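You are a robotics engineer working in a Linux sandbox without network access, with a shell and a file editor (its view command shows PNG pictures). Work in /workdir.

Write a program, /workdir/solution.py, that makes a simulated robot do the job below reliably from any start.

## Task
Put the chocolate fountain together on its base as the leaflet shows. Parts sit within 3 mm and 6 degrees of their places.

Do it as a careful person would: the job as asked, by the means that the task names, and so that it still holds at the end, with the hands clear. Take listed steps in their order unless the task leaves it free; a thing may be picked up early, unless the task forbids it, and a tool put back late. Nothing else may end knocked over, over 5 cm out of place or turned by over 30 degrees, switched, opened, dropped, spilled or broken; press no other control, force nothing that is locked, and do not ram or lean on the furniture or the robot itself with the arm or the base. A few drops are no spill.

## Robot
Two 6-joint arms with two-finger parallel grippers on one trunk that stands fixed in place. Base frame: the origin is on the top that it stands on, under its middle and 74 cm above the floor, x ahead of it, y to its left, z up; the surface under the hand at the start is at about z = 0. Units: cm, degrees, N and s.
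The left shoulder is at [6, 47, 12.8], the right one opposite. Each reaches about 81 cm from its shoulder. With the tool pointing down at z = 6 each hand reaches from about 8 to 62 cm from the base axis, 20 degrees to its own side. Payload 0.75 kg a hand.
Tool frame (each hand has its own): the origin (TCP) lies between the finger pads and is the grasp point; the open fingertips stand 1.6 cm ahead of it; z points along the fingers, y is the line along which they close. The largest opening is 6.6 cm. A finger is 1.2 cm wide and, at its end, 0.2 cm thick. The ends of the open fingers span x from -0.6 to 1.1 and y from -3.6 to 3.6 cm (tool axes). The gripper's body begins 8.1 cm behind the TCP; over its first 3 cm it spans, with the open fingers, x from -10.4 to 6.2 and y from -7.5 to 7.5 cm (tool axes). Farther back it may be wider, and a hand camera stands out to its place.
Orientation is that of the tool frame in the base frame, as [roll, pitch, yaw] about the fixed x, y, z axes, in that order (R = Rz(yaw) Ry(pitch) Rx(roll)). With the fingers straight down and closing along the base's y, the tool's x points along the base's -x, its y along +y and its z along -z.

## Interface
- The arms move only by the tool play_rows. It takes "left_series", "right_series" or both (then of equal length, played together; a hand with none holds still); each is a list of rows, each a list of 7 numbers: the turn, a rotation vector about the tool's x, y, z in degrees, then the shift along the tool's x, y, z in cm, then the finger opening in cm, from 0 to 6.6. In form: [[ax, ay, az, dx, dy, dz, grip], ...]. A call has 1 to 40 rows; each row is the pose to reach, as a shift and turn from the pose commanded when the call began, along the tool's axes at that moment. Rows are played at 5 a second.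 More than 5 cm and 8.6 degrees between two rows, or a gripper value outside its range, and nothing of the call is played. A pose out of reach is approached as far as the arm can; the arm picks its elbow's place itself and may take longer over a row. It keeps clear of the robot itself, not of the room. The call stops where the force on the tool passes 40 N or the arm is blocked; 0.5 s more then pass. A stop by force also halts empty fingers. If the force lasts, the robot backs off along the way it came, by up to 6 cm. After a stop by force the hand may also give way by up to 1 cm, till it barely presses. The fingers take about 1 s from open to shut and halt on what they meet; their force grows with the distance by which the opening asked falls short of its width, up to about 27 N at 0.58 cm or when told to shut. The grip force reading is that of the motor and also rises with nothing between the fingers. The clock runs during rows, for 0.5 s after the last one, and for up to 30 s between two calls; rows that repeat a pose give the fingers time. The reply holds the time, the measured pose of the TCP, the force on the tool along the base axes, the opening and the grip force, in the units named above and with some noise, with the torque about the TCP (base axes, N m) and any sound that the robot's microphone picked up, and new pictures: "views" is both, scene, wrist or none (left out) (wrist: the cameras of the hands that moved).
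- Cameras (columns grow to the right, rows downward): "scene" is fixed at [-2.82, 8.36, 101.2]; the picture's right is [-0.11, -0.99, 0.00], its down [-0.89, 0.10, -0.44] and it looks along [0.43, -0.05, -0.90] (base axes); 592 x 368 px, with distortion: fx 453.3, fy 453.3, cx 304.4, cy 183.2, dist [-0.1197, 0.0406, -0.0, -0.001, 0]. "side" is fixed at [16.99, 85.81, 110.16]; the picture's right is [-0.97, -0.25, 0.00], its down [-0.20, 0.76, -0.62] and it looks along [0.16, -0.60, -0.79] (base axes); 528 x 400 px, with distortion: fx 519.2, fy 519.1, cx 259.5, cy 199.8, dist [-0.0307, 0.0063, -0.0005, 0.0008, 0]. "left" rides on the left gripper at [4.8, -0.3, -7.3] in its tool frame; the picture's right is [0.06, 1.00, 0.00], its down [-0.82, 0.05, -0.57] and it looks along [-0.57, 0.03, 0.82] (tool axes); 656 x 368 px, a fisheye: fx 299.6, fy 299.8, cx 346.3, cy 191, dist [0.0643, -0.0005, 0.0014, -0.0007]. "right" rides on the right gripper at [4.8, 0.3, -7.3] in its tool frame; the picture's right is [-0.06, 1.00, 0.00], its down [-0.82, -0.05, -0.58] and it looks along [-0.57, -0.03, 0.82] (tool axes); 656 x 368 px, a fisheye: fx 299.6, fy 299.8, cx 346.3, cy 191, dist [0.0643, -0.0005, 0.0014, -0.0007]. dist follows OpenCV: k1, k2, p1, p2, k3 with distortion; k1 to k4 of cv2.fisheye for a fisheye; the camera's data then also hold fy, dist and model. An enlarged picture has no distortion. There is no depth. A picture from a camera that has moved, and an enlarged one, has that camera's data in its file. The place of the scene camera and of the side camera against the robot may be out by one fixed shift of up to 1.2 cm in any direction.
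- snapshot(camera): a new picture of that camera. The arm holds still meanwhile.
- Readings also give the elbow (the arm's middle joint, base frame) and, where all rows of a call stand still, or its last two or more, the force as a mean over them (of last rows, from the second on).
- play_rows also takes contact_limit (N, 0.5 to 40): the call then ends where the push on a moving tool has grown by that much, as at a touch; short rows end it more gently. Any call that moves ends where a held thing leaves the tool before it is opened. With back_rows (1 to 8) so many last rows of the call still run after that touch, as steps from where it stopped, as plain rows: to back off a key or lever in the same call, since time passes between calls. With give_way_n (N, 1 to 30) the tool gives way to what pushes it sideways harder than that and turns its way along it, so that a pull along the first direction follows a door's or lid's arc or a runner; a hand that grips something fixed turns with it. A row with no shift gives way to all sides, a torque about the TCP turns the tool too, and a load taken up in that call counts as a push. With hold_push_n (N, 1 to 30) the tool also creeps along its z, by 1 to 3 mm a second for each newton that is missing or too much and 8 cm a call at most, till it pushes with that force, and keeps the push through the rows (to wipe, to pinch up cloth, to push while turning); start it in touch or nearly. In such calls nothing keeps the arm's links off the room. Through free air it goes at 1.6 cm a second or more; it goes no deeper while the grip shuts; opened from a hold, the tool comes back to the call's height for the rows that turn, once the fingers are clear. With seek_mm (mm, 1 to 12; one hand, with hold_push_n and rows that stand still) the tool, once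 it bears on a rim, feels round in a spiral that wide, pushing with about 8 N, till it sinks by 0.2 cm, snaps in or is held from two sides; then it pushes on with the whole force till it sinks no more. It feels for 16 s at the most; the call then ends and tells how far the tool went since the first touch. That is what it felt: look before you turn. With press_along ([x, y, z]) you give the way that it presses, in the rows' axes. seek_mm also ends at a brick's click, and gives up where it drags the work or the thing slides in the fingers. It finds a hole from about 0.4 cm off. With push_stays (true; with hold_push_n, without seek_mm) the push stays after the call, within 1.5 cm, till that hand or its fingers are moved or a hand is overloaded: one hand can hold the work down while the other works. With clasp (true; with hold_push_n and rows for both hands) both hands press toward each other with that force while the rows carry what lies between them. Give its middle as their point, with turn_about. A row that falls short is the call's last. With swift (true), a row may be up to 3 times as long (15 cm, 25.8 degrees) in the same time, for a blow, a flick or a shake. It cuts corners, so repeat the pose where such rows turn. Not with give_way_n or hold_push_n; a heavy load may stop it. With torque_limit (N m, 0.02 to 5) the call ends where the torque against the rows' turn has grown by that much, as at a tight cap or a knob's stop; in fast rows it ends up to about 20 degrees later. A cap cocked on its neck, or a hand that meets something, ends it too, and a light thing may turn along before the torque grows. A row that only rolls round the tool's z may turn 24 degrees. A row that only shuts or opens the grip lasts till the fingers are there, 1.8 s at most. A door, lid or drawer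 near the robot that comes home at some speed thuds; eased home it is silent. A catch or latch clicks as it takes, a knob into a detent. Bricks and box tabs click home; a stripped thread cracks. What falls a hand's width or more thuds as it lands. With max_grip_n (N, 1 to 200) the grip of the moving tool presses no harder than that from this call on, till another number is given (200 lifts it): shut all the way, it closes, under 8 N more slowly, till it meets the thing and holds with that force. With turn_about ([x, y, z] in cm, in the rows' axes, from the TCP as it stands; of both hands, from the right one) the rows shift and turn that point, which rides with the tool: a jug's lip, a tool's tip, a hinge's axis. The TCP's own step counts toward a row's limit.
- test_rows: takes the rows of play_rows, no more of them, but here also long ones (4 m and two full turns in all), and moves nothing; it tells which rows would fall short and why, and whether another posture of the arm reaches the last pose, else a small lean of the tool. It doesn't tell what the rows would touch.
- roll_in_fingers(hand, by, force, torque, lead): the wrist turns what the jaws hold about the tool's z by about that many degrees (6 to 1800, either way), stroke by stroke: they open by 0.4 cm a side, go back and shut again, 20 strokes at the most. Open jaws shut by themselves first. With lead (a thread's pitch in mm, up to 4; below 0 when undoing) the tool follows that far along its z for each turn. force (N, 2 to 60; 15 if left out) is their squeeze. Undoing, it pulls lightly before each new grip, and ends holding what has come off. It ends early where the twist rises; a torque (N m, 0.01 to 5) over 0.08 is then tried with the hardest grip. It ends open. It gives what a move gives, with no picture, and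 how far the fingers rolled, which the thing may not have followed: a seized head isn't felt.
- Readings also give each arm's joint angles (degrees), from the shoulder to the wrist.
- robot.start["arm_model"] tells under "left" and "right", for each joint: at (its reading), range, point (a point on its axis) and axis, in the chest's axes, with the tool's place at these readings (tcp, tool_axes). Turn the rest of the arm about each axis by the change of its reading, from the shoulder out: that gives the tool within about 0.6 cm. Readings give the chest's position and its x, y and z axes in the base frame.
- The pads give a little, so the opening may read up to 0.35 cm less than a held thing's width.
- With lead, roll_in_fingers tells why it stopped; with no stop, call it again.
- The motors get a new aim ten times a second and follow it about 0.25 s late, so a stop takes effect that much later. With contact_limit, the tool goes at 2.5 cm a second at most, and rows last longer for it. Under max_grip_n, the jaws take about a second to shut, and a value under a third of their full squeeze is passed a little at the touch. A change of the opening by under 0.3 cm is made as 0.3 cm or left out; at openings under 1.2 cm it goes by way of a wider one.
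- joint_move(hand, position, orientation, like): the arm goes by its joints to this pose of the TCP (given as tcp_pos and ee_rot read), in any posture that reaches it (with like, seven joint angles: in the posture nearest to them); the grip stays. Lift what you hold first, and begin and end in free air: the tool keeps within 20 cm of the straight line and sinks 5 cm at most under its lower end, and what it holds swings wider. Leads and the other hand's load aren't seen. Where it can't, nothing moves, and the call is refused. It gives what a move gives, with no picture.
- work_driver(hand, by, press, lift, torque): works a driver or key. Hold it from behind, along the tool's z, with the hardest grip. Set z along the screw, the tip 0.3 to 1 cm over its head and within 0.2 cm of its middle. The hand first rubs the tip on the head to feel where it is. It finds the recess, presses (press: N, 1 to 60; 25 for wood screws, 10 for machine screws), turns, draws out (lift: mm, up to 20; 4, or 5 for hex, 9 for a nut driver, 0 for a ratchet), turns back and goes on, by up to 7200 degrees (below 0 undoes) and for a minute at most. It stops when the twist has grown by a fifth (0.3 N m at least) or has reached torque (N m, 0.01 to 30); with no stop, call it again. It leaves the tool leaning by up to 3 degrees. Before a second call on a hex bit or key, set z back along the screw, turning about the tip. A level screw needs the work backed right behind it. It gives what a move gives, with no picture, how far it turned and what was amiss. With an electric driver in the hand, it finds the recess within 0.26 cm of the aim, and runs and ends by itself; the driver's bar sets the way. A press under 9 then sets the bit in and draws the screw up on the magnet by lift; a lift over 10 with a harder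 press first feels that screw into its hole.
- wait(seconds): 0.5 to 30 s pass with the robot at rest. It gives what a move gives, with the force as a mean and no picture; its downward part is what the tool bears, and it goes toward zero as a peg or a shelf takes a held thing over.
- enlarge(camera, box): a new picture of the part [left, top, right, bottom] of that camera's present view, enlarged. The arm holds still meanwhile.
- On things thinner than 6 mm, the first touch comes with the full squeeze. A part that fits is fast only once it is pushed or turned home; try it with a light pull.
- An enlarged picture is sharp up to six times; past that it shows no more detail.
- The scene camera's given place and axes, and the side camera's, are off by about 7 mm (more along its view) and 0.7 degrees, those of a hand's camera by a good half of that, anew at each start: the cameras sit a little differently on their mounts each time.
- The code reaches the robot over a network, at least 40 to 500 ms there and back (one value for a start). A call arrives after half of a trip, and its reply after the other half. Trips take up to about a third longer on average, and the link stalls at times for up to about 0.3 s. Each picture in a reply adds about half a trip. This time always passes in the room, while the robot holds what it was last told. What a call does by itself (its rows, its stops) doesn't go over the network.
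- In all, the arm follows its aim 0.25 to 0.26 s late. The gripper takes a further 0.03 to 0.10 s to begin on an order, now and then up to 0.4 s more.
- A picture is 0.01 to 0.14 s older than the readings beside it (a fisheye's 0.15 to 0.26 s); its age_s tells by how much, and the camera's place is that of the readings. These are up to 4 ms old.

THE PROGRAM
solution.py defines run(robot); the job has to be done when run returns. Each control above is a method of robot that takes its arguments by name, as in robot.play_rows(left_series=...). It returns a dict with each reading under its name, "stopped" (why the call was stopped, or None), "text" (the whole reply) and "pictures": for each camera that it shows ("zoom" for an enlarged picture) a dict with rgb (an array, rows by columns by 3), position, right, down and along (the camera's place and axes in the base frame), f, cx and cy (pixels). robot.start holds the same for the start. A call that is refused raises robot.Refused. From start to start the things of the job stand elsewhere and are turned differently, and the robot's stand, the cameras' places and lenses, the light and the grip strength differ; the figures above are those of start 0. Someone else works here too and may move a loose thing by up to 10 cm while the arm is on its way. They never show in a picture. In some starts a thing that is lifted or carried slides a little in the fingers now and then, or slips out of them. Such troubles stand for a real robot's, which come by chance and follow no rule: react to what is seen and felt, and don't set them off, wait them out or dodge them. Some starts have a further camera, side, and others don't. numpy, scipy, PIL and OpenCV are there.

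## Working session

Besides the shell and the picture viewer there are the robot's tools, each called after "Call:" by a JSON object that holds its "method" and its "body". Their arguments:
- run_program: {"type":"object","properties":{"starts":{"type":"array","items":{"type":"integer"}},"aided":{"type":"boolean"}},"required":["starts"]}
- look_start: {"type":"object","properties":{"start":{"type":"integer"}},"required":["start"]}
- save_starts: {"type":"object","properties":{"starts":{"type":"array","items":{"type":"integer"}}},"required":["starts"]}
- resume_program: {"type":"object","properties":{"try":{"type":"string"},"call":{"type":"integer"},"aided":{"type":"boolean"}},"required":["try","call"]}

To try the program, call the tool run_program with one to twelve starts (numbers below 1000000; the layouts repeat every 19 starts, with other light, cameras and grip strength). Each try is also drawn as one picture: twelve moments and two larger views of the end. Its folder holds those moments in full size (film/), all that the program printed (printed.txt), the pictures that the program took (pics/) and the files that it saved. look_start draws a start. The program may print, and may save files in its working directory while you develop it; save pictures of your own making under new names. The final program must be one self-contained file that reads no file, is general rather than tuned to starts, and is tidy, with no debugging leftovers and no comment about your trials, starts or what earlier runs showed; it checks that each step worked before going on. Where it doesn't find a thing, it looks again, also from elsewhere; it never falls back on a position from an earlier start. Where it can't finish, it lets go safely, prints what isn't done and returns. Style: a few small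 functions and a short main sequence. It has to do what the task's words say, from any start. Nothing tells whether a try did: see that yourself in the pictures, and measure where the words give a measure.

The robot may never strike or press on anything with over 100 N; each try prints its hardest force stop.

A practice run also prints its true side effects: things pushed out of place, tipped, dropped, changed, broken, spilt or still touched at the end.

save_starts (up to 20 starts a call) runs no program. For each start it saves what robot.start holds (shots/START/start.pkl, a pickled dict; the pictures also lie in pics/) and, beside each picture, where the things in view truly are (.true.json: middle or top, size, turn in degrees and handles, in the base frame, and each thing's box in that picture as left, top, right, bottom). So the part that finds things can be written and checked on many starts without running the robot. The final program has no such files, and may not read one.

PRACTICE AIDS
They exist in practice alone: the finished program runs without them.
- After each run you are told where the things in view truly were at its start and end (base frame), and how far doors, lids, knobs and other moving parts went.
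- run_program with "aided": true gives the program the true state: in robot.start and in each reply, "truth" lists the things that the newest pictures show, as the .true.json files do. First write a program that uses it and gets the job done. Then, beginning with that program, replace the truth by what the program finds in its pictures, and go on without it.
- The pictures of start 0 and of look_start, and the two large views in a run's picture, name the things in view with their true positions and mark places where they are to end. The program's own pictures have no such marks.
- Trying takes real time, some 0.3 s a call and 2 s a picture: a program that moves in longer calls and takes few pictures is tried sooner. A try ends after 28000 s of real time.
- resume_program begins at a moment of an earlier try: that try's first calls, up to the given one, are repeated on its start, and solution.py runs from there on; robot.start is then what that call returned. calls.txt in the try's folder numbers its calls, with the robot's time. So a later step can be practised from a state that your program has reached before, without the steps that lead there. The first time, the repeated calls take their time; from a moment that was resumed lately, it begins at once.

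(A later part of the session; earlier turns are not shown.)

```bash
cd /workdir && wc -l src/*.py && cat src/s1_geometry.py
```

```text
  378 src/s1_geometry.py
  121 src/s2_models.py
  218 src/s3_rig.py
  109 src/s4_paths.py
   85 src/s5_search.py
  321 src/s6_job.py
 1232 total
"""Put the chocolate fountain together on its base: auger, tube, three tiers, guide, crown.

The parts are found by fitting their known outlines to the edges in the pictures. One Kalman filter
holds their places together with the errors of the arms and cameras. One hand carries a part while
the other hand's camera watches it go on. Lengths are in cm, angles in degrees.
"""
from collections import namedtuple
from contextlib import suppress
from itertools import product

import cv2
import numpy as np
from scipy.linalg import block_diag
from scipy.ndimage import gaussian_filter1d
from scipy.spatial import ConvexHull
from scipy.spatial.distance import cdist
from scipy.spatial.transform import Rotation

UP = np.array([0.0, 0.0, 1.0])


# ---------------------------------------------------------------- geometry

def unit(v):
    return v / (np.linalg.norm(v, axis=-1, keepdims=True) + 1e-12)


def turn(vector):
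    """The matrix of a rotation vector."""
    return cv2.Rodrigues(np.radians(np.asarray(vector, float)))[0]


def pose(place, axes=np.eye(3)):
    T = np.eye(4)
    T[:3, :3], T[:3, 3] = axes, place
    return T


def spun(angle):
    return pose(0, turn(UP * angle))


def shifted(T, shift):
    return pose(T[:3, 3] + shift, T[:3, :3])


def nudged(T, step):
    """T shifted by step[:3] and turned about its own origin by step[3:]."""
    return pose(T[:3, 3] + step[:3], turn(step[3:]) @ T[:3, :3])


def offset(T, origin):
    """The step that nudges origin to T."""
    spin = Rotation.from_matrix(T[:3, :3] @ origin[:3, :3].T).as_rotvec(degrees=True)
    return np.r_[T[:3, 3] - origin[:3, 3], spin]


def apply(T, points):
    return np.asarray(points, float) @ T[:3, :3].T + T[:3, 3]


def between(a, b):
    """The angle between two directions."""
    return np.degrees(np.arccos(np.clip(unit(a) @ unit(b), -1, 1)))


def heading(way):
    return np.degrees(np.arctan2(way[1], way[0]))


def along(start, goal, count=10):
    """Poses on the straight way to the goal."""
    way = offset(goal, start)
    return [nudged(start, way * u) for u in np.arange(1, count + 1) / count]


def doubt(shift, angle, pivot=np.zeros(3), axes=np.eye(3)):
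    """The covariance of a step, from its standard deviations along and about axes through a pivot."""
    carry = np.block([[axes, np.radians(np.cross(pivot, axes.T)).T], [0 * axes, axes]])
    root = carry * np.r_[np.ones(3) * shift, np.ones(3) * angle]
    return root @ root.T


def surprise(T, believed, spread):
    step = offset(T, believed)
    return step @ np.linalg.solve(spread, step)


def project(camera, points):
    ray = np.asarray(points, float) - camera["position"]
    depth = np.maximum(ray @ camera["along"], 1e-3)
    x, y = ray @ camera["right"] / depth, ray @ camera["down"] / depth
    r, k = np.hypot(x, y) + 1e-12, camera.get("dist")
    if camera.get("model") == "fisheye":
        t = np.arctan(r)
        scale = t * np.polyval([*k[::-1], 1], t * t) / r
        x, y = x * scale, y * scale
    elif camera.get("model") == "radial":
        scale = np.polyval([k[4], k[1], k[0], 1], np.minimum(r * r, 1))
        x, y = (x * scale + 2 * k[2] * x * y + k[3] * (r * r + 2 * x * x),
                y * scale + 2 * k[3] * x * y + k[2] * (r * r + 2 * y * y))
    return np.stack([camera["f"] * x + camera["cx"], camera.get("fy", camera["f"]) * y + camera["cy"]], -1)


# ---------------------------------------------------------------- shapes
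# A shape has corners that enclose it, tells which points it contains, and gives the creases and
# silhouettes that face an eye, as rows of a point and a tangent.

def polyline(corners, step):
    corners = np.asarray(corners, float)
    run = np.r_[0, np.cumsum(np.linalg.norm(np.diff(corners, axis=0), axis=1))]
    at = np.arange(step / 2, run[-1], step)
    leg = np.searchsorted(run, at) - 1
    way = unit(corners[leg + 1] - corners[leg])
    return np.c_[corners[leg] + way * (at - run[leg])[:, None], way]


def rings(outline, count=12, start=0.0):
    """Points round the z axis at each (radius, height)."""
    a = start + np.arange(count) * 2 * np.pi / count
    return np.vstack([np.c_[r * np.cos(a), r * np.sin(a), np.full(count, z)] for r, z in outline])


class Lathe:
    """A solid of revolution, from its (radius, height) outline; smooth names the rounded corners."""
    CELL = 0.02

    def __init__(self, outline, smooth=()):
        self.outline, self.smooth = np.array(outline, float), smooth
        self.corners = rings(self.outline[ConvexHull(self.outline).vertices])
        self.mask = np.zeros((self.outline.max(0)[::-1] / self.CELL).astype(int) + 4, np.uint8)
        cv2.fillPoly(self.mask, [np.round(self.outline / self.CELL).astype(np.int32)], 1)
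        self.mask = cv2.erode(self.mask, np.ones((3, 3), np.uint8))
        self.mask[0] = 0

    def contains(self, p):
        row = np.clip(p[..., 2] / self.CELL + 0.5, 0, self.mask.shape[0] - 1)
        column = np.minimum(np.hypot(p[..., 0], p[..., 1]) / self.CELL + 0.5, self.mask.shape[1] - 1)
        return self.mask[row.astype(int), column.astype(int)] > 0

    def edges(self, eye, step):
        ends = np.roll(self.outline, -1, 0)
        normals = unit(ends - self.outline)[:, ::-1] * [1, -1]
        reach, bearing = np.hypot(*eye[:2]), np.arctan2(eye[1], eye[0])
        found = []
        for i, ((r, z), end) in enumerate(zip(self.outline, ends)):
            a = np.arange(0, 2 * np.pi * r, step) / max(r, 1e-6)
            one, two = (nr * (reach * np.cos(a - bearing) - r) + nz * (eye[2] - z) > 0 for nr, nz in normals[[i - 1, i]])
            a = a[one ^ two if i in self.smooth else one | two]
            found.append(np.c_[r * np.cos(a), r * np.sin(a), z + 0 * a, -np.sin(a), np.cos(a), 0 * a])
            nr, nz = normals[i]
            cosine = (nr * r - nz * (eye[2] - z)) / (nr * reach + 1e-9)
            if nr > 0 and abs(cosine) < 1:
                for b in bearing + np.arccos(cosine) * np.array([-1, 1]):
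                    found.append(polyline(rings([(r, z), end], 1, b), step))
        return np.vstack(found)


class Block:
    """A convex solid, from its corners."""

    def __init__(self, corners):
        hull = ConvexHull(corners)
        self.corners, self.planes = hull.points, hull.equations
        self.creases = [(hull.points[np.intersect1d(hull.simplices[i], hull.simplices[j])], [i, j])
                        for i, row in enumerate(hull.neighbors) for j in row
                        if i < j and self.planes[i, :3] @ self.planes[j, :3] < 0.97]

    def contains(self, p):
        return (p @ self.planes[:, :3].T + self.planes[:, 3] < -0.02).all(-1)

    def edges(self, eye, step):
        facing = self.planes @ np.r_[eye, 1] > 0
        return np.vstack([np.zeros((0, 6))] + [polyline(e, step) for e, sides in self.creases if facing[sides].any()])


class Flight:
    """The right-handed blade of a screw, whose underside starts on the x axis at the height low."""

    def __init__(self, radius, root, low, pitch, turns, thickness):
        self.radius, self.low, self.pitch, self.turns, self.thickness = radius, low, pitch, turns, thickness
        a = np.linspace(0, 2 * np.pi * turns, 250)
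        r = np.r_[root, np.full(len(a), radius), root]
        a = np.r_[0, a, a[-1]]
        self.rim = np.c_[r * np.cos(a), r * np.sin(a), low + pitch * a / (2 * np.pi)]
        self.corners = rings([(radius, low), (radius, self.rim[-1, 2])])

    def contains(self, p):
        angle = np.arctan2(p[..., 1], p[..., 0]) / (2 * np.pi)
        lap, depth = np.divmod(p[..., 2] - self.low - self.pitch * angle, self.pitch)
        return ((np.hypot(p[..., 0], p[..., 1]) < self.radius - 0.02) & (abs(lap + angle - self.turns / 2) < self.turns / 2)
                & (depth > 0.01) & (depth < self.thickness - 0.01))

    def edges(self, eye, step):
        under = polyline(self.rim, step)
        front = np.sum(under[:, :2] * (eye - under[:, :3])[:, :2], 1) > 0
        top = np.sum(np.cross(under[:, :3] * [1, 1, 0], under[:, 3:]) * (eye - under[:, :3]), 1) > 0
        return np.vstack([under[front | ~top], under[front | top] + [0, 0, self.thickness, 0, 0, 0]])


class Union:
    def __init__(self, *shapes):
        self.shapes, self.corners = shapes, np.vstack([s.corners for s in shapes])

    def contains(self, p):
        return np.any([s.contains(p) for s in self.shapes], 0)

    def edges(self, eye, step):
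        return np.vstack([s.edges(eye, step) for s in self.shapes])


def hidden(points, eye, things):
    """Which points one of the things, each a shape and its pose, hides from the eye."""
    out = np.zeros(len(points), bool)
    for shape, T in things:
        start = apply(np.linalg.inv(T), points)
        way = apply(np.linalg.inv(T), eye) - start
        low, high = ((bound - start) / (way + 1e-12) for bound in (shape.corners.min(0), shape.corners.max(0)))
        length = np.linalg.norm(way, axis=1)
        near = np.maximum(np.minimum(low, high).max(1) * length, 0.07)
        far = np.minimum(np.maximum(low, high).min(1), 1) * length
        rays = np.flatnonzero((far > near) & ~out)
        if len(rays):
            run = near[rays, None] + np.arange(0, (far - near)[rays].max(), 0.07)
            out[rays] = shape.contains(start[rays, None] + run[..., None] * unit(way[rays])[:, None]).any(1)
    return out


# ---------------------------------------------------------------- edges in pictures

Fit = namedtuple("Fit", "T information score count")


def evidence(found):
    """By how much more of a fit's edges are there than chance would give."""
    return (found.score - 0.28) * np.sqrt(found.count)


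def gradients(picture):
    """The picture's colour gradients along columns and rows, in units of its noise."""
    if "gradients" not in picture:
        image = cv2.GaussianBlur(np.sqrt(picture["rgb"].astype(np.float32) + 12), (0, 0), 0.9)
        gx, gy = cv2.Sobel(image, -1, 1, 0), cv2.Sobel(image, -1, 0, 1)
        noise = max(np.percentile(np.sqrt((gx * gx + gy * gy).sum(2)), 35), 0.15)
        picture["gradients"] = gx / noise, gy / noise
    return picture["gradients"]


def strength(gx, gy, nx, ny):
    """How clearly an edge runs across the direction (nx, ny)."""
    across = np.linalg.norm(gx * nx + gy * ny, axis=-1)
    return np.maximum(across - np.linalg.norm(gx * ny - gy * nx, axis=-1), 0)


def visible_edges(picture, shape, T, others=(), spacing=7, margin=3):
    """The shape's edges in view: pixel, normal, and how these follow a shift and a step of the pose."""
    eye = picture["position"]
    step = spacing * np.linalg.norm(apply(T, shape.corners.mean(0)) - eye) / picture["f"]
    edges = shape.edges(apply(np.linalg.inv(T), eye), step)
    points = apply(T, edges[:, :3])
    pixels = project(picture, points)
    keep = np.flatnonzero(((pixels > margin) & (pixels < np.array(picture["rgb"].shape[1::-1]) - margin)).all(1))
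    keep = keep[~hidden(points[keep], eye, [(shape, T), *others])]
    points, pixels = points[keep], pixels[keep]
    flow = np.stack([project(picture, points + 0.01 * e) - pixels for e in np.eye(3)], -1) / 0.01
    normals = unit(np.einsum("nij,nj->ni", flow, edges[keep, 3:] @ T[:3, :3].T))[:, ::-1] * [1, -1]
    shift = np.einsum("ni,nij->nj", normals, flow)
    return pixels, normals, flow, np.c_[shift, np.radians(np.cross(points - T[:3, 3], shift))]


def crossings(picture, pixels, normals, reach):
    """The edges met along each normal, per pixel of the way: how sure, and just where."""
    way = np.arange(-reach, reach + 1)
    line = pixels[:, None] + way[:, None] * normals[:, None]
    side = (normals[:, ::-1] * [1, -1])[:, None]
    maps = [(line + k * side).astype(np.float32) for k in (-2, 0, 2)]
    gx, gy = (sum(cv2.remap(g, m, None, cv2.INTER_LINEAR) for m in maps) / 3 for g in gradients(picture))
    g = strength(gx, gy, normals[:, None, :1], normals[:, None, 1:])
    before, after = np.roll(g, 1, 1), np.roll(g, -1, 1)
    sure = np.where((g > before) & (g >= after), g * g / (g * g + 9), 0)
    sure[:, [0, -1]] = 0
    return sure, way + np.clip(0.5 * (after - before) / (2 * g - before - after + 1e-9), -0.5, 0.5)


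def align(sure, where, jacobian, prior, centre, steps, blurs):
    """Pull some trial steps of the pose onto the edges; gives the best, its information and its hits."""
    rows, reach = np.arange(len(sure)), sure.shape[1] // 2
    products = (jacobian[:, :, None] * jacobian[:, None]).reshape(len(sure), -1)
    for blur in blurs:
        mass, moment = (gaussian_filter1d(a, blur, axis=1, mode="constant") * 2.5 * blur for a in (sure, sure * where))
        aim, weight = moment / (mass + 1e-9), mass / (mass + 0.3) / (blur * blur * 4)
        for _ in range(5):
            at = np.clip(np.rint(steps @ jacobian.T), -reach, reach).astype(int) + reach
            w = weight[rows, at]
            information = (w @ products).reshape(-1, 6, 6)
            pull = (w * aim[rows, at]) @ jacobian + prior @ centre
            steps = np.linalg.solve(information + prior, pull[..., None])[..., 0]
        hits = np.minimum(mass[rows, at], 1)
        scores = hits.sum(1) - 0.5 * np.einsum("ki,ij,kj->k", steps - centre, prior, steps - centre)
        best = np.argsort(-scores)[:max(len(steps) // 2, 1)]
        steps, information, hits = steps[best], information[best], hits[best]
    return steps[0], information[0], hits[0]


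def fit(picture, shape, T, believed, spread, others=(), reach=24, tries=120):
    """The pose near T at which the shape's edges lie on the picture's, given a belief and its spread."""
    prior, chance = np.linalg.inv(spread), np.random.default_rng(0)
    for blurs in ((reach / 6, max(reach / 12, 1.2), 1.2), (2, 1.2), (1, 0.8)):
        pixels, normals, _, jacobian = visible_edges(picture, shape, T, others)
        if len(pixels) < 12:
            return Fit(T, np.zeros((6, 6)), 0.0, 0)
        cloud = np.linalg.inv(prior + jacobian.T @ jacobian / len(pixels) / (0.25 * reach) ** 2)
        trials = np.r_[np.zeros((1, 6)), chance.multivariate_normal(np.zeros(6), cloud, tries, method="eigh")]
        step, information, hits = align(*crossings(picture, pixels, normals, reach), jacobian, prior,
                                        offset(believed, T), trials, blurs)
        T, reach, tries = nudged(T, step), max(reach // 2, 6), tries // 3
    return Fit(T, information, hits.mean(), len(hits))


def scan(picture, shape, T, shifts, grid, others=()):
    """How well the shape's edges match the picture at each shift of T; grid is the shifts' spacing."""
    size = grid * picture["f"] / np.linalg.norm(T[:3, 3] - picture["position"])
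    slack = int(round(size)) // 2 * 2 + 1
    if ("bins", slack) not in picture:
        maps = []
        for a in np.arange(12) * np.pi / 12:
            g = strength(*gradients(picture), np.float32(np.cos(a)), np.float32(np.sin(a)))
            g = cv2.dilate(g * g / (g * g + 9), np.ones((slack, slack), np.uint8))
            maps.append(np.pad(g - cv2.blur(g, (6 * slack + 9,) * 2), 1))
        picture["bins", slack] = np.array(maps)
    maps = picture["bins", slack]
    pixels, normals, flow, _ = visible_edges(picture, shape, T, others, max(1.5 * size, 4), -60)
    if len(pixels) < 10:
        return np.zeros(len(shifts))
    some = slice(None, None, len(pixels) // 200 + 1)
    bins = np.rint(np.arctan2(normals[some, 1], normals[some, 0]) * 12 / np.pi).astype(int) % 12
    at = np.rint(pixels[some, :, None] + flow[some] @ shifts.T).astype(np.int32) + 1
    rows, columns = np.clip(at[:, 1], 0, maps.shape[1] - 1), np.clip(at[:, 0], 0, maps.shape[2] - 1)
    return maps[bins[:, None], rows, columns].mean(0)


def halved(picture):
    if "half" not in picture:
        half = {k: picture.get(k) for k in ("position", "right", "down", "along", "model", "dist")}
        half.update({k: picture[k] / 2 for k in ("f", "fy", "cx", "cy") if k in picture})
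        picture["half"] = dict(half, rgb=cv2.pyrDown(picture["rgb"]))
    return picture["half"]


def peaks(picture, shape, poses, plane, slack, grid, others=()):
    """Scores and poses, each shifted in the plane by up to slack, that match the picture best; best first."""
    shifts = np.array(list(product(np.arange(-slack, slack + grid, grid), repeat=2))) @ plane
    found = []
    for T in poses:
        scores = scan(picture, shape, T, shifts, grid, others)
        for _ in range(3):
            best = np.argmax(scores)
            found.append((scores[best], shifted(T, shifts[best])))
            scores[np.linalg.norm(shifts - shifts[best], axis=1) < 5 * grid] = -1
    return sorted(found, key=lambda f: -f[0])


def locate(picture, shape, T, spread, others=()):
    """Find a shape that is believed to be at T, from coarse to fine, as far off as the spread allows."""
    ray = apply(T, shape.corners.mean(0)) - picture["position"]
    pixel = np.linalg.norm(ray) / picture["f"]
    across = unit(np.cross(ray, picture["down"]))
    plane = np.array([across, np.cross(unit(ray), across)])
    drawn = [nudged(T, s) for s in np.random.default_rng(0).multivariate_normal(np.zeros(6), spread, 24, method="eigh")]
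    slack = 3 * np.std([apply(D, shape.corners) @ plane.T for D in drawn], 0).max()
    if slack < 14 * pixel:
        return fit(picture, shape, T, T, spread, others, int(slack / pixel) + 10)
    if np.sort(np.ptp(apply(T, shape.corners) @ plane.T, axis=0)) @ [0.7, 0.3] > 150 * pixel:
        coarse = locate(halved(picture), shape, T, spread, others)
        return fit(picture, shape, coarse.T, T, spread, others, 14)
    poses = [T] + drawn * bool(np.trace(spread[3:, 3:]) > 25)
    starts = [T] + [S for _, S in peaks(picture, shape, poses, plane, slack, max(slack / 22, 2 * pixel), others)[:4]]
    return max((fit(picture, shape, S, T, spread, others, 16) for S in starts), key=evidence)
```

```bash
cd /workdir && cat src/s2_models.py src/s3_rig.py
```

```text
# ---------------------------------------------------------------- the fountain and the hands

def tier(rim, outer, inner):
    half = (rim + outer) / 2
    return Lathe([(rim - 0.1, 0), (rim, 0), (rim - 0.3, 0.7), (half + 0.17, 1.45), (outer, 1.9), (outer, 3.1),
                  (inner, 3.1), (inner, 1.7), (outer, 1.7), (half, 1.33), (rim - 0.45, 0.62)], smooth=(2, 3, 9, 10))


SHAPES = {
    "base": Lathe([(0, 0), (6.9, 0), (6.9, 3.5), (6.5, 4.6), (7.65, 5.7), (8.8, 7.7), (8.3, 7.7), (7.2, 5.9), (5.5, 5),
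                   (2.67, 5), (2.67, 6.2), (2.485, 6.2), (2.32, 6), (2.32, 5), (0, 5)], smooth=(2, 3, 4, 7, 8)),
    "pin": Block(rings([(0.424, 0), (0.424, 1.24), (0.28, 1.39)], 4, np.pi / 4)),
    "auger": Union(Lathe([(0, 0), (0.9, 0), (0.9, 1.6), (0.5, 1.6), (0.5, 14), (0.3, 14), (0.3, 15.8), (0, 15.8)]),
                   Flight(radius=1.2, root=0.5, low=1.67, pitch=2.0, turns=6, thickness=0.16)),
    "tube": Lathe([(1.47, 0), (2.22, 0), (2.3, 0.1), (2.3, 5.8), (2.05, 5.8), (2.05, 9), (1.815, 9), (1.815, 12.2),
                   (1.57, 12.2), (1.57, 14.92), (1.49, 15), (1.31, 15), (1.31, 0.15)]),
    "large": tier(6.4, 2.42, 2.13),
    "medium": tier(5.2, 2.19, 1.92),
    "small": tier(4.0, 1.975, 1.705),
    "guide": Lathe([(0.5, 0), (1.1, 0), (1.235, 0.13), (1.235, 0.6), (1.595, 0.6), (1.595, 1.7), (1.51, 1.8),
                    (0.355, 1.8), (0.355, 0.14)]),
    "crown": Lathe([(1.72, 0), (1.97, 0), (1.97, 1.5), (2.9, 2.6), (2.9, 3.5), (2.675, 3.5), (2.675, 2.52),
                    (1.635, 1.41), (1.635, 0.075)]),
}

# In the leaflet's order. Each part goes onto another thing, along whose axis its foot comes down from
# the height over, through the gates (where the way narrows), to its seat. It is held at the height hold,
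# where it is width wide, by a hand that leans within leans.
Part = namedtuple("Part", "onto over gates seat hold width leans")
PARTS = {
    "auger": Part("pin", 4.5, (1.4,), 0.0, 8.5, 2.4, (20, 60)),
    "tube": Part("base", 22.3, (18.9, 6.2), 5.0, 7.6, 4.1, (40, 60)),
    "large": Part("tube", 17.6, (13.3, 10.5, 7.3), 4.1, 2.95, 4.84, (35, 55)),
    "medium": Part("tube", 17.6, (13.3, 10.5), 7.3, 2.95, 4.38, (30, 55)),
    "small": Part("tube", 17.6, (13.3,), 10.5, 2.95, 3.95, (25, 55)),
    "guide": Part("tube", 17.6, (15.8, 15.0), 14.4, 1.7, 3.16, (25, 55)),
    "crown": Part("tube", 17.8, (16.1,), 13.6, 3.1, 5.8, (25, 55)),
}

SCREW = np.array([0, 0, 1.0, 0, 0, 180.0])  # the step that takes the auger's blade along itself

HANDS = ("left", "right")
OPEN = 6.6
PAD = np.array([0.45, 0.0, 0.75])  # the middle of the finger pads, in the tool frame
FINGER = np.array([(0, -0.04, 1.42), (1.02, -0.04, 1.42), (0, 0.05, 1.42), (1.02, 0.05, 1.42),
                   (-2.8, 0.68, -7), (2.8, 0.68, -7), (-2.7, 3.7, -7), (2.68, 3.7, -7)])
HAND_BALLS = np.array([(0.5, 3.5, 0.8, 0.8), (0.5, -3.5, 0.8, 0.8), (0.3, 4.2, -2, 1.7), (0.3, -4.2, -2, 1.7),
                       (0, 5, -6, 2.8), (0, -5, -6, 2.8), (0, 4.5, -10.5, 3.3), (0, -4.5, -10.5, 3.3),
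                       (0, 0, -12, 3.8), (4.8, 0, -7.8, 1.6), (-7.8, 0, -10.8, 3.2), (0, 0, -16, 4), (0, 0, -20, 4.5)])
WRIST, UPPER_ARM, FOREARM = 20.0, 30.6, 30.0


def recognise(picture, shape, T, spread, others):
    """Locate a shape; the auger looks much the same when screwed along itself, so that is tried too."""
    if picture["f"] > 65 * np.linalg.norm(apply(T, shape.corners.mean(0)) - picture["position"]):
        picture = halved(picture)
    found = locate(picture, shape, T, spread, others)
    starts = [found.T @ nudged(np.eye(4), s * SCREW) for s in np.arange(-2, 2.1, 0.2) if shape is SHAPES["auger"]]
    again = [fit(picture, shape, S, T, spread, others, 10, 9) for S in starts if surprise(S, T, spread) < 16]
    return max([found, *again], key=evidence)


def fingers(gap):
    return Union(*(Block((FINGER + [0, gap / 2, 0]) * [1, side, 1]) for side in (1, -1)))


def leaning(lean):
    """Tool axes that point down, leaned towards +x, with the hand's camera on the lower side."""
    return turn([0, -lean, 0]) @ np.diag([-1.0, 1.0, -1.0])


class Arm:
    """An arm's geometry, from the robot's own model of it."""

    def __init__(self, start, hand):
        model, chest = start["arm_model"][hand], pose(start["chest position"], np.transpose(start["chest axes"]))
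        self.used = [j for j, axis in enumerate(model["axis"]) if any(axis)]
        self.rest = np.array(model["at"])[self.used]
        self.axes = unit(np.array(model["axis"])[self.used] @ chest[:3, :3].T)
        self.points = apply(chest, model["point"])[self.used]
        self.tool = chest @ pose(model["tcp"], Rotation.from_matrix(np.transpose(model["tool_axes"])).as_matrix())
        self.shoulder = self.points[1]

    def reach(self, joints):
        """The tool's pose at these joint angles, and each joint's axis and point."""
        R, p, lines = np.eye(3), np.zeros(3), []
        for axis, point, angle in zip(self.axes, self.points, joints - self.rest):
            lines.append((R @ axis, R @ point + p))
            R = R @ turn(axis * angle)
            p = lines[-1][1] - R @ point
        return pose(p, R) @ self.tool, np.array(lines)

    def solve(self, goal, joints):
        """The joint angles near these that put the tool at the goal."""
        for _ in range(6):
            T, lines = self.reach(joints)
            J = np.c_[np.radians(np.cross(lines[:, 0], T[:3, 3] - lines[:, 1])), lines[:, 0]].T
            joints = joints + np.linalg.solve(J.T @ J + 1e-3 * np.eye(6), J.T @ offset(goal, T)).clip(-15, 15)
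        return joints

    def posture(self, T):
        """With the tool at T: the way from shoulder to wrist, the elbow's axis and the forearm's direction."""
        way = T[:3, 3] - WRIST * T[:3, 2] - self.shoulder
        length, side = np.linalg.norm(way), unit(np.array([-way[1], way[0], 0]))
        fold = np.arccos(min((length ** 2 + FOREARM ** 2 - UPPER_ARM ** 2) / (2 * length * FOREARM), 1))
        return way, side, turn(side * np.degrees(fold)) @ way / length

    def forearm(self, T):
        """Balls that fill the forearm."""
        way, _, forearm = self.posture(T)
        return np.c_[self.shoulder + way - np.outer(np.arange(6, 31, 6), forearm), np.full(5, 4.0)]

    def strain(self, T):
        """How near the arm is to its limits with the tool at T: 0 at ease, over 1 hardly possible."""
        way, side, forearm = self.posture(T)
        length, hinge, bend = np.linalg.norm(way), np.cross(forearm, T[:3, 2]), between(forearm, T[:3, 2])
        excess = ((length - 54) / 5, length - 58.5, (20 - length) / 6, (40 - bend) / 25, (bend - 105) / 15,
                  (between(hinge, side) - 80) / 60, (between(hinge, T[:3, 1]) - 90) / 60)
        return np.sum(np.maximum(excess, 0) ** 2)


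# ---------------------------------------------------------------- the robot and what it knows

class Trouble(Exception):
    """A step did not work."""


class Rig:
    """The robot with a Kalman filter over its errors and the things' poses, in blocks of six numbers."""
    JOINTS = np.diag(np.array([1.2, 0.5, 0.7, 2.5, 2.0, 3.0]) ** 2)
    PLAY = np.diag(np.array([0.08, 0.1, 0.1, 0.25, 0.25, 0.25]) ** 2)
    FRICTION = np.array([0.15, 0.5, 0.25, 0.1, 0.1, 0.1])  # how far a moving joint trails its command

    def __init__(self, robot):
        self.robot, self.now = robot, dict(robot.start)
        self.arms = {hand: Arm(robot.start, hand) for hand in HANDS}
        self.grip = dict.fromkeys(HANDS, OPEN)
        self.lead = {hand: np.zeros(6) for hand in HANDS}  # each joint's command less its reading
        self.mounts = {hand: np.linalg.inv(self.read(hand)) for hand in HANDS}
        spreads = dict.fromkeys(SHAPES, np.zeros((6, 6)))
        for camera in robot.start["pictures"]:
            spreads[camera + " camera"] = doubt(0.33, 0.3) if camera in HANDS else doubt(0.8, 0.6)
        for hand in HANDS:
            spreads[hand], spreads[hand + " play"] = self.JOINTS, self.PLAY
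        self.at = {name: slice(6 * i, 6 * i + 6) for i, name in enumerate(spreads)}
        self.x, self.P = np.zeros(6 * len(spreads)), block_diag(*spreads.values())
        self.parent, self.anchor = {}, {}
        self.fixed = [camera for camera in ("scene", "side") if camera in robot.start["pictures"]]
        self.counter = np.inf  # where the counter behind the table begins
        self.home = pose([32, 0, 0])  # where the last part was taken from

    def call(self, name, **arguments):
        reply = getattr(self.robot, name)(**arguments)
        self.now.update(reply)
        return reply

    def read(self, hand):
        axes = Rotation.from_euler("xyz", self.now[hand + "_ee_rot"], degrees=True).as_matrix()
        return pose(self.now[hand + "_tcp_pos"], axes)

    def joints(self, hand, x):
        """An arm's joint angles as read, and their errors."""
        angles = np.array(self.now[hand + "_joint angles"])[self.arms[hand].used]
        return angles, x[self.at[hand]] + x[self.at[hand + " play"]]

    def gap(self, hand):
        return self.now[hand + "_finger_gap"]

    # -- beliefs

    def where(self, name, x=None):
        """The true pose of a hand's tool or of a thing."""
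        x = self.x if x is None else x
        if name in HANDS:
            (angles, errors), arm = self.joints(name, x), self.arms[name]
            return arm.reach(angles + errors)[0] @ np.linalg.inv(arm.reach(angles)[0]) @ self.read(name)
        if name is None:
            return np.eye(4)
        return self.where(self.parent[name], x) @ nudged(self.anchor[name], x[self.at[name]])

    def frame(self, camera, x=None):
        """From true places to those in the camera's pictures."""
        x = self.x if x is None else x
        place = self.robot.start["pictures"][camera]["position"]
        place = apply(self.mounts[camera], place) if camera in HANDS else place
        error = np.linalg.inv(nudged(pose(place), x[self.at[camera + " camera"]]) @ pose(-place))
        return self.read(camera) @ error @ np.linalg.inv(self.where(camera, x)) if camera in HANDS else error

    def put(self, name, parent, T, spread):
        """Believe anew that a thing is at T, riding on its parent (a hand, a thing or None)."""
        anchor, block = np.linalg.inv(self.where(parent)) @ T, self.at[name]
        self.parent[name], self.anchor[name] = parent, anchor
        self.x[block], self.P[block], self.P[:, block] = 0, 0, 0
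        self.loosen(name, spread)

    def loosen(self, name, spread):
        """Allow that a thing has moved on its parent by the spread, which is given in base axes."""
        axes = np.kron(np.eye(2), self.where(self.parent[name])[:3, :3])
        self.P[self.at[name], self.at[name]] += axes.T @ spread @ axes

    def forget(self, name):
        self.parent.pop(name, None)

    def holder(self, name):
        return self.parent.get(name) if self.parent.get(name) in HANDS else None

    def solids(self, but=()):
        """The shape and true pose of each thing that is known, and of the fingers."""
        shapes = {**{name: SHAPES[name] for name in self.parent}, **{hand: fingers(self.gap(hand)) for hand in HANDS}}
        return {name: (shape, self.where(name)) for name, shape in shapes.items() if name not in but}

    def expect(self, camera, name):
        """Where a thing should be in the camera's pictures, and how that follows the filter's numbers."""
        T = self.frame(camera) @ self.where(name)
        used, H = [camera + " camera", camera, name], np.zeros((6, len(self.x)))
        while self.parent.get(used[-1]):
            used.append(self.parent[used[-1]])
        for block in {self.at[n].start for n in used + [f"{n} play" for n in used] if n in self.at}:
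            for i in range(block, block + 6):
                x = self.x + 0.01 * (np.arange(len(self.x)) == i)
                H[:, i] = offset(self.frame(camera, x) @ self.where(name, x), T) / 0.01
        return T, H

    def jolt(self, name):
        """How far a thing may have been shifted unnoticed, as a covariance."""
        T, parent = self.where(name), self.parent[name]
        screw = np.kron(np.eye(2), T[:3, :3]) @ SCREW * 0.4 * (name == "auger")
        spin = doubt(0, [0, 0, {"pin": 26, "auger": 15}.get(name, 0)], axes=T[:3, :3]) + np.outer(screw, screw)
        if parent in HANDS:
            tool = self.where(parent)
            return spin + doubt([0.7, 0.3, 0.7], [3, 8, 3], apply(tool, PAD) - T[:3, 3], tool[:3, :3])
        if parent is None:
            return spin + doubt([1.2, 1.2, 0.3 * (name != "base")], [4 * (name != "base")] * 2 + [0])
        return spin + doubt([0.15, 0.15, 0.8], [4, 4, 0]) * (name != "pin")

    def see(self, camera, picture, name):
        """Fit a thing in a picture and, if it is there or only jolted, learn from that."""
        T, H = self.expect(camera, name)
        frame = self.frame(camera)
        solids = {n: (shape, frame @ S) for n, (shape, S) in self.solids().items()}
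        shape, others = solids.pop(name)[0], list(solids.values())
        ray = apply(T, shape.corners.mean(0)) - picture["position"]
        noise = doubt(0.015, [0.25, 0.25, 1.0], axes=T[:3, :3]) + block_diag(np.outer(ray, ray) * 0.006 ** 2, np.zeros((3, 3)))
        spread = H @ self.P @ H.T + noise
        found = recognise(picture, shape, T, spread, others)
        fits = evidence(found) > 1.2 and surprise(found.T, T, spread) < 30
        if name not in HANDS and not (fits and found.score > 0.68):
            moved = recognise(picture, shape, T, spread + self.jolt(name), others)
            if evidence(moved) > max(2.0, fits * (evidence(found) + 1)):
                self.loosen(name, self.jolt(name))
                found, fits, spread = moved, True, H @ self.P @ H.T + noise
        if fits:
            self.learn(H, spread, offset(found.T, T), found.information)
        return fits

    def learn(self, H, spread, step, information):
        gain = self.P @ H.T
        self.x += gain @ np.linalg.solve(spread, step)
        self.P -= gain @ np.linalg.solve(np.eye(6) + information @ spread, information) @ gain.T
        self.P = (self.P + self.P.T) / 2
        for name in self.parent:
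            self.anchor[name], self.x[self.at[name]] = nudged(self.anchor[name], self.x[self.at[name]]), 0

    # -- pictures

    def picture(self, camera, points, margin=0.0):
        """An enlarged picture of these true places, or None if they are out of view."""
        points = np.vstack([points + way for way in np.r_[np.eye(3), -np.eye(3)] * margin])
        wide, frame = self.robot.start["pictures"][camera], self.frame(camera)
        if camera in HANDS:
            frame = np.linalg.inv(self.read(camera) @ self.mounts[camera]) @ frame
        size = np.array(wide["rgb"].shape[1::-1])
        pixels = project(wide, apply(frame, points))
        low, high = np.clip(pixels.min(0), 0, size), np.clip(pixels.max(0), 0, size)
        if (high - low).min() < 3:
            return None
        half = np.maximum(high - low, size / 6) / 2
        box = np.r_[np.maximum((low + high) / 2 - half, 0), np.minimum((low + high) / 2 + half, size)]
        return self.call("enlarge", camera=camera, box=box.round().astype(int).tolist())["pictures"]["zoom"]

    def look(self, camera, names, points=None):
        """Look at the points, or else at the first of the things; tells which of the things are there."""
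        H = self.expect(camera, names[0])[1]
        margin = 0.8 + 2.5 * np.sqrt(np.diag(H @ self.P @ H.T)[:3].mean())
        points = apply(self.where(names[0]), SHAPES[names[0]].corners) if points is None else points
        picture = self.picture(camera, points, margin)
        return [name for name in names if picture is not None and self.see(camera, picture, name)]

    # -- moves

    def play(self, hand, steps, **options):
        """Play steps of the tool, in its own axes; tells why they were stopped, if so."""
        before = self.joints(hand, self.x)[0]
        rows = [[*map(float, step[3:]), *map(float, step[:3]), self.grip[hand]] for step in steps]
        stopped = self.call("play_rows", **{hand + "_series": rows}, **options)["stopped"]
        moved = self.joints(hand, self.x)[0] - before
        self.lead[hand] = self.lead[hand] - moved
        if stopped or options or abs(moved).max() > 8:
            self.lead[hand] = self.FRICTION * np.clip(moved / 2, -1, 1) * (not stopped)
        kept, block = np.exp(-0.01 - abs(moved) / 15), self.at[hand + " play"]
        self.x[block] *= kept
        self.P[block] *= kept[:, None]
        self.P[:, block] *= kept
        self.P[block, block] += self.PLAY * (1 - kept ** 2)
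        if stopped and "left the tool" in stopped:
            raise Trouble("it slipped out of the fingers")
        return stopped

    def move(self, hand, goal, speed=3.0, relax=False):
        """Take the tool straight to a true pose, at about speed cm a row; relax drops any push it had."""
        arm, (angles, errors) = self.arms[hand], self.joints(hand, self.x)
        joints = angles + errors
        start = arm.reach(joints)[0]
        aim = start @ np.linalg.inv(self.where(hand)) @ goal
        for T in along(start, aim, 1 + int(abs(offset(aim, start)).max() / 8)):
            joints = arm.solve(T, joints)
        way, lead = joints - errors - angles, self.lead[hand] * (not relax)
        extra = np.clip(way / 0.15, -1, 1) * np.maximum(self.FRICTION - np.sign(way) * lead, 0) + lead - self.lead[hand]
        end = arm.reach(angles + way + extra)[0] @ np.linalg.inv(arm.reach(joints)[0]) @ aim
        step = offset(np.linalg.inv(arm.reach(angles)[0]) @ end, np.eye(4))
        count = int(np.clip(np.ceil(max(np.linalg.norm(step[:3]) / speed, np.linalg.norm(step[3:]) / 5)), 1, 39))
        u = np.r_[1:count + 1, count] / count
        self.lead[hand] = self.lead[hand] + way + extra
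        if self.play(hand, np.outer(u - 0.04 * np.sin(2 * np.pi * u), step)):
            raise Trouble("the arm met something")

    def settle(self, hand, goal, near=0.08, tries=5):
        """Correct the tool's pose till it is near the goal, since the arm trails its command."""
        for _ in range(tries):
            miss = offset(goal, self.where(hand))
            if np.linalg.norm(miss[:3]) < near and np.linalg.norm(miss[3:]) < 0.8:
                break
            self.move(hand, goal, speed=1.0)

    def set_grip(self, hand, opening):
        self.grip[hand] = opening
        self.play(hand, np.zeros((2, 6)))
```

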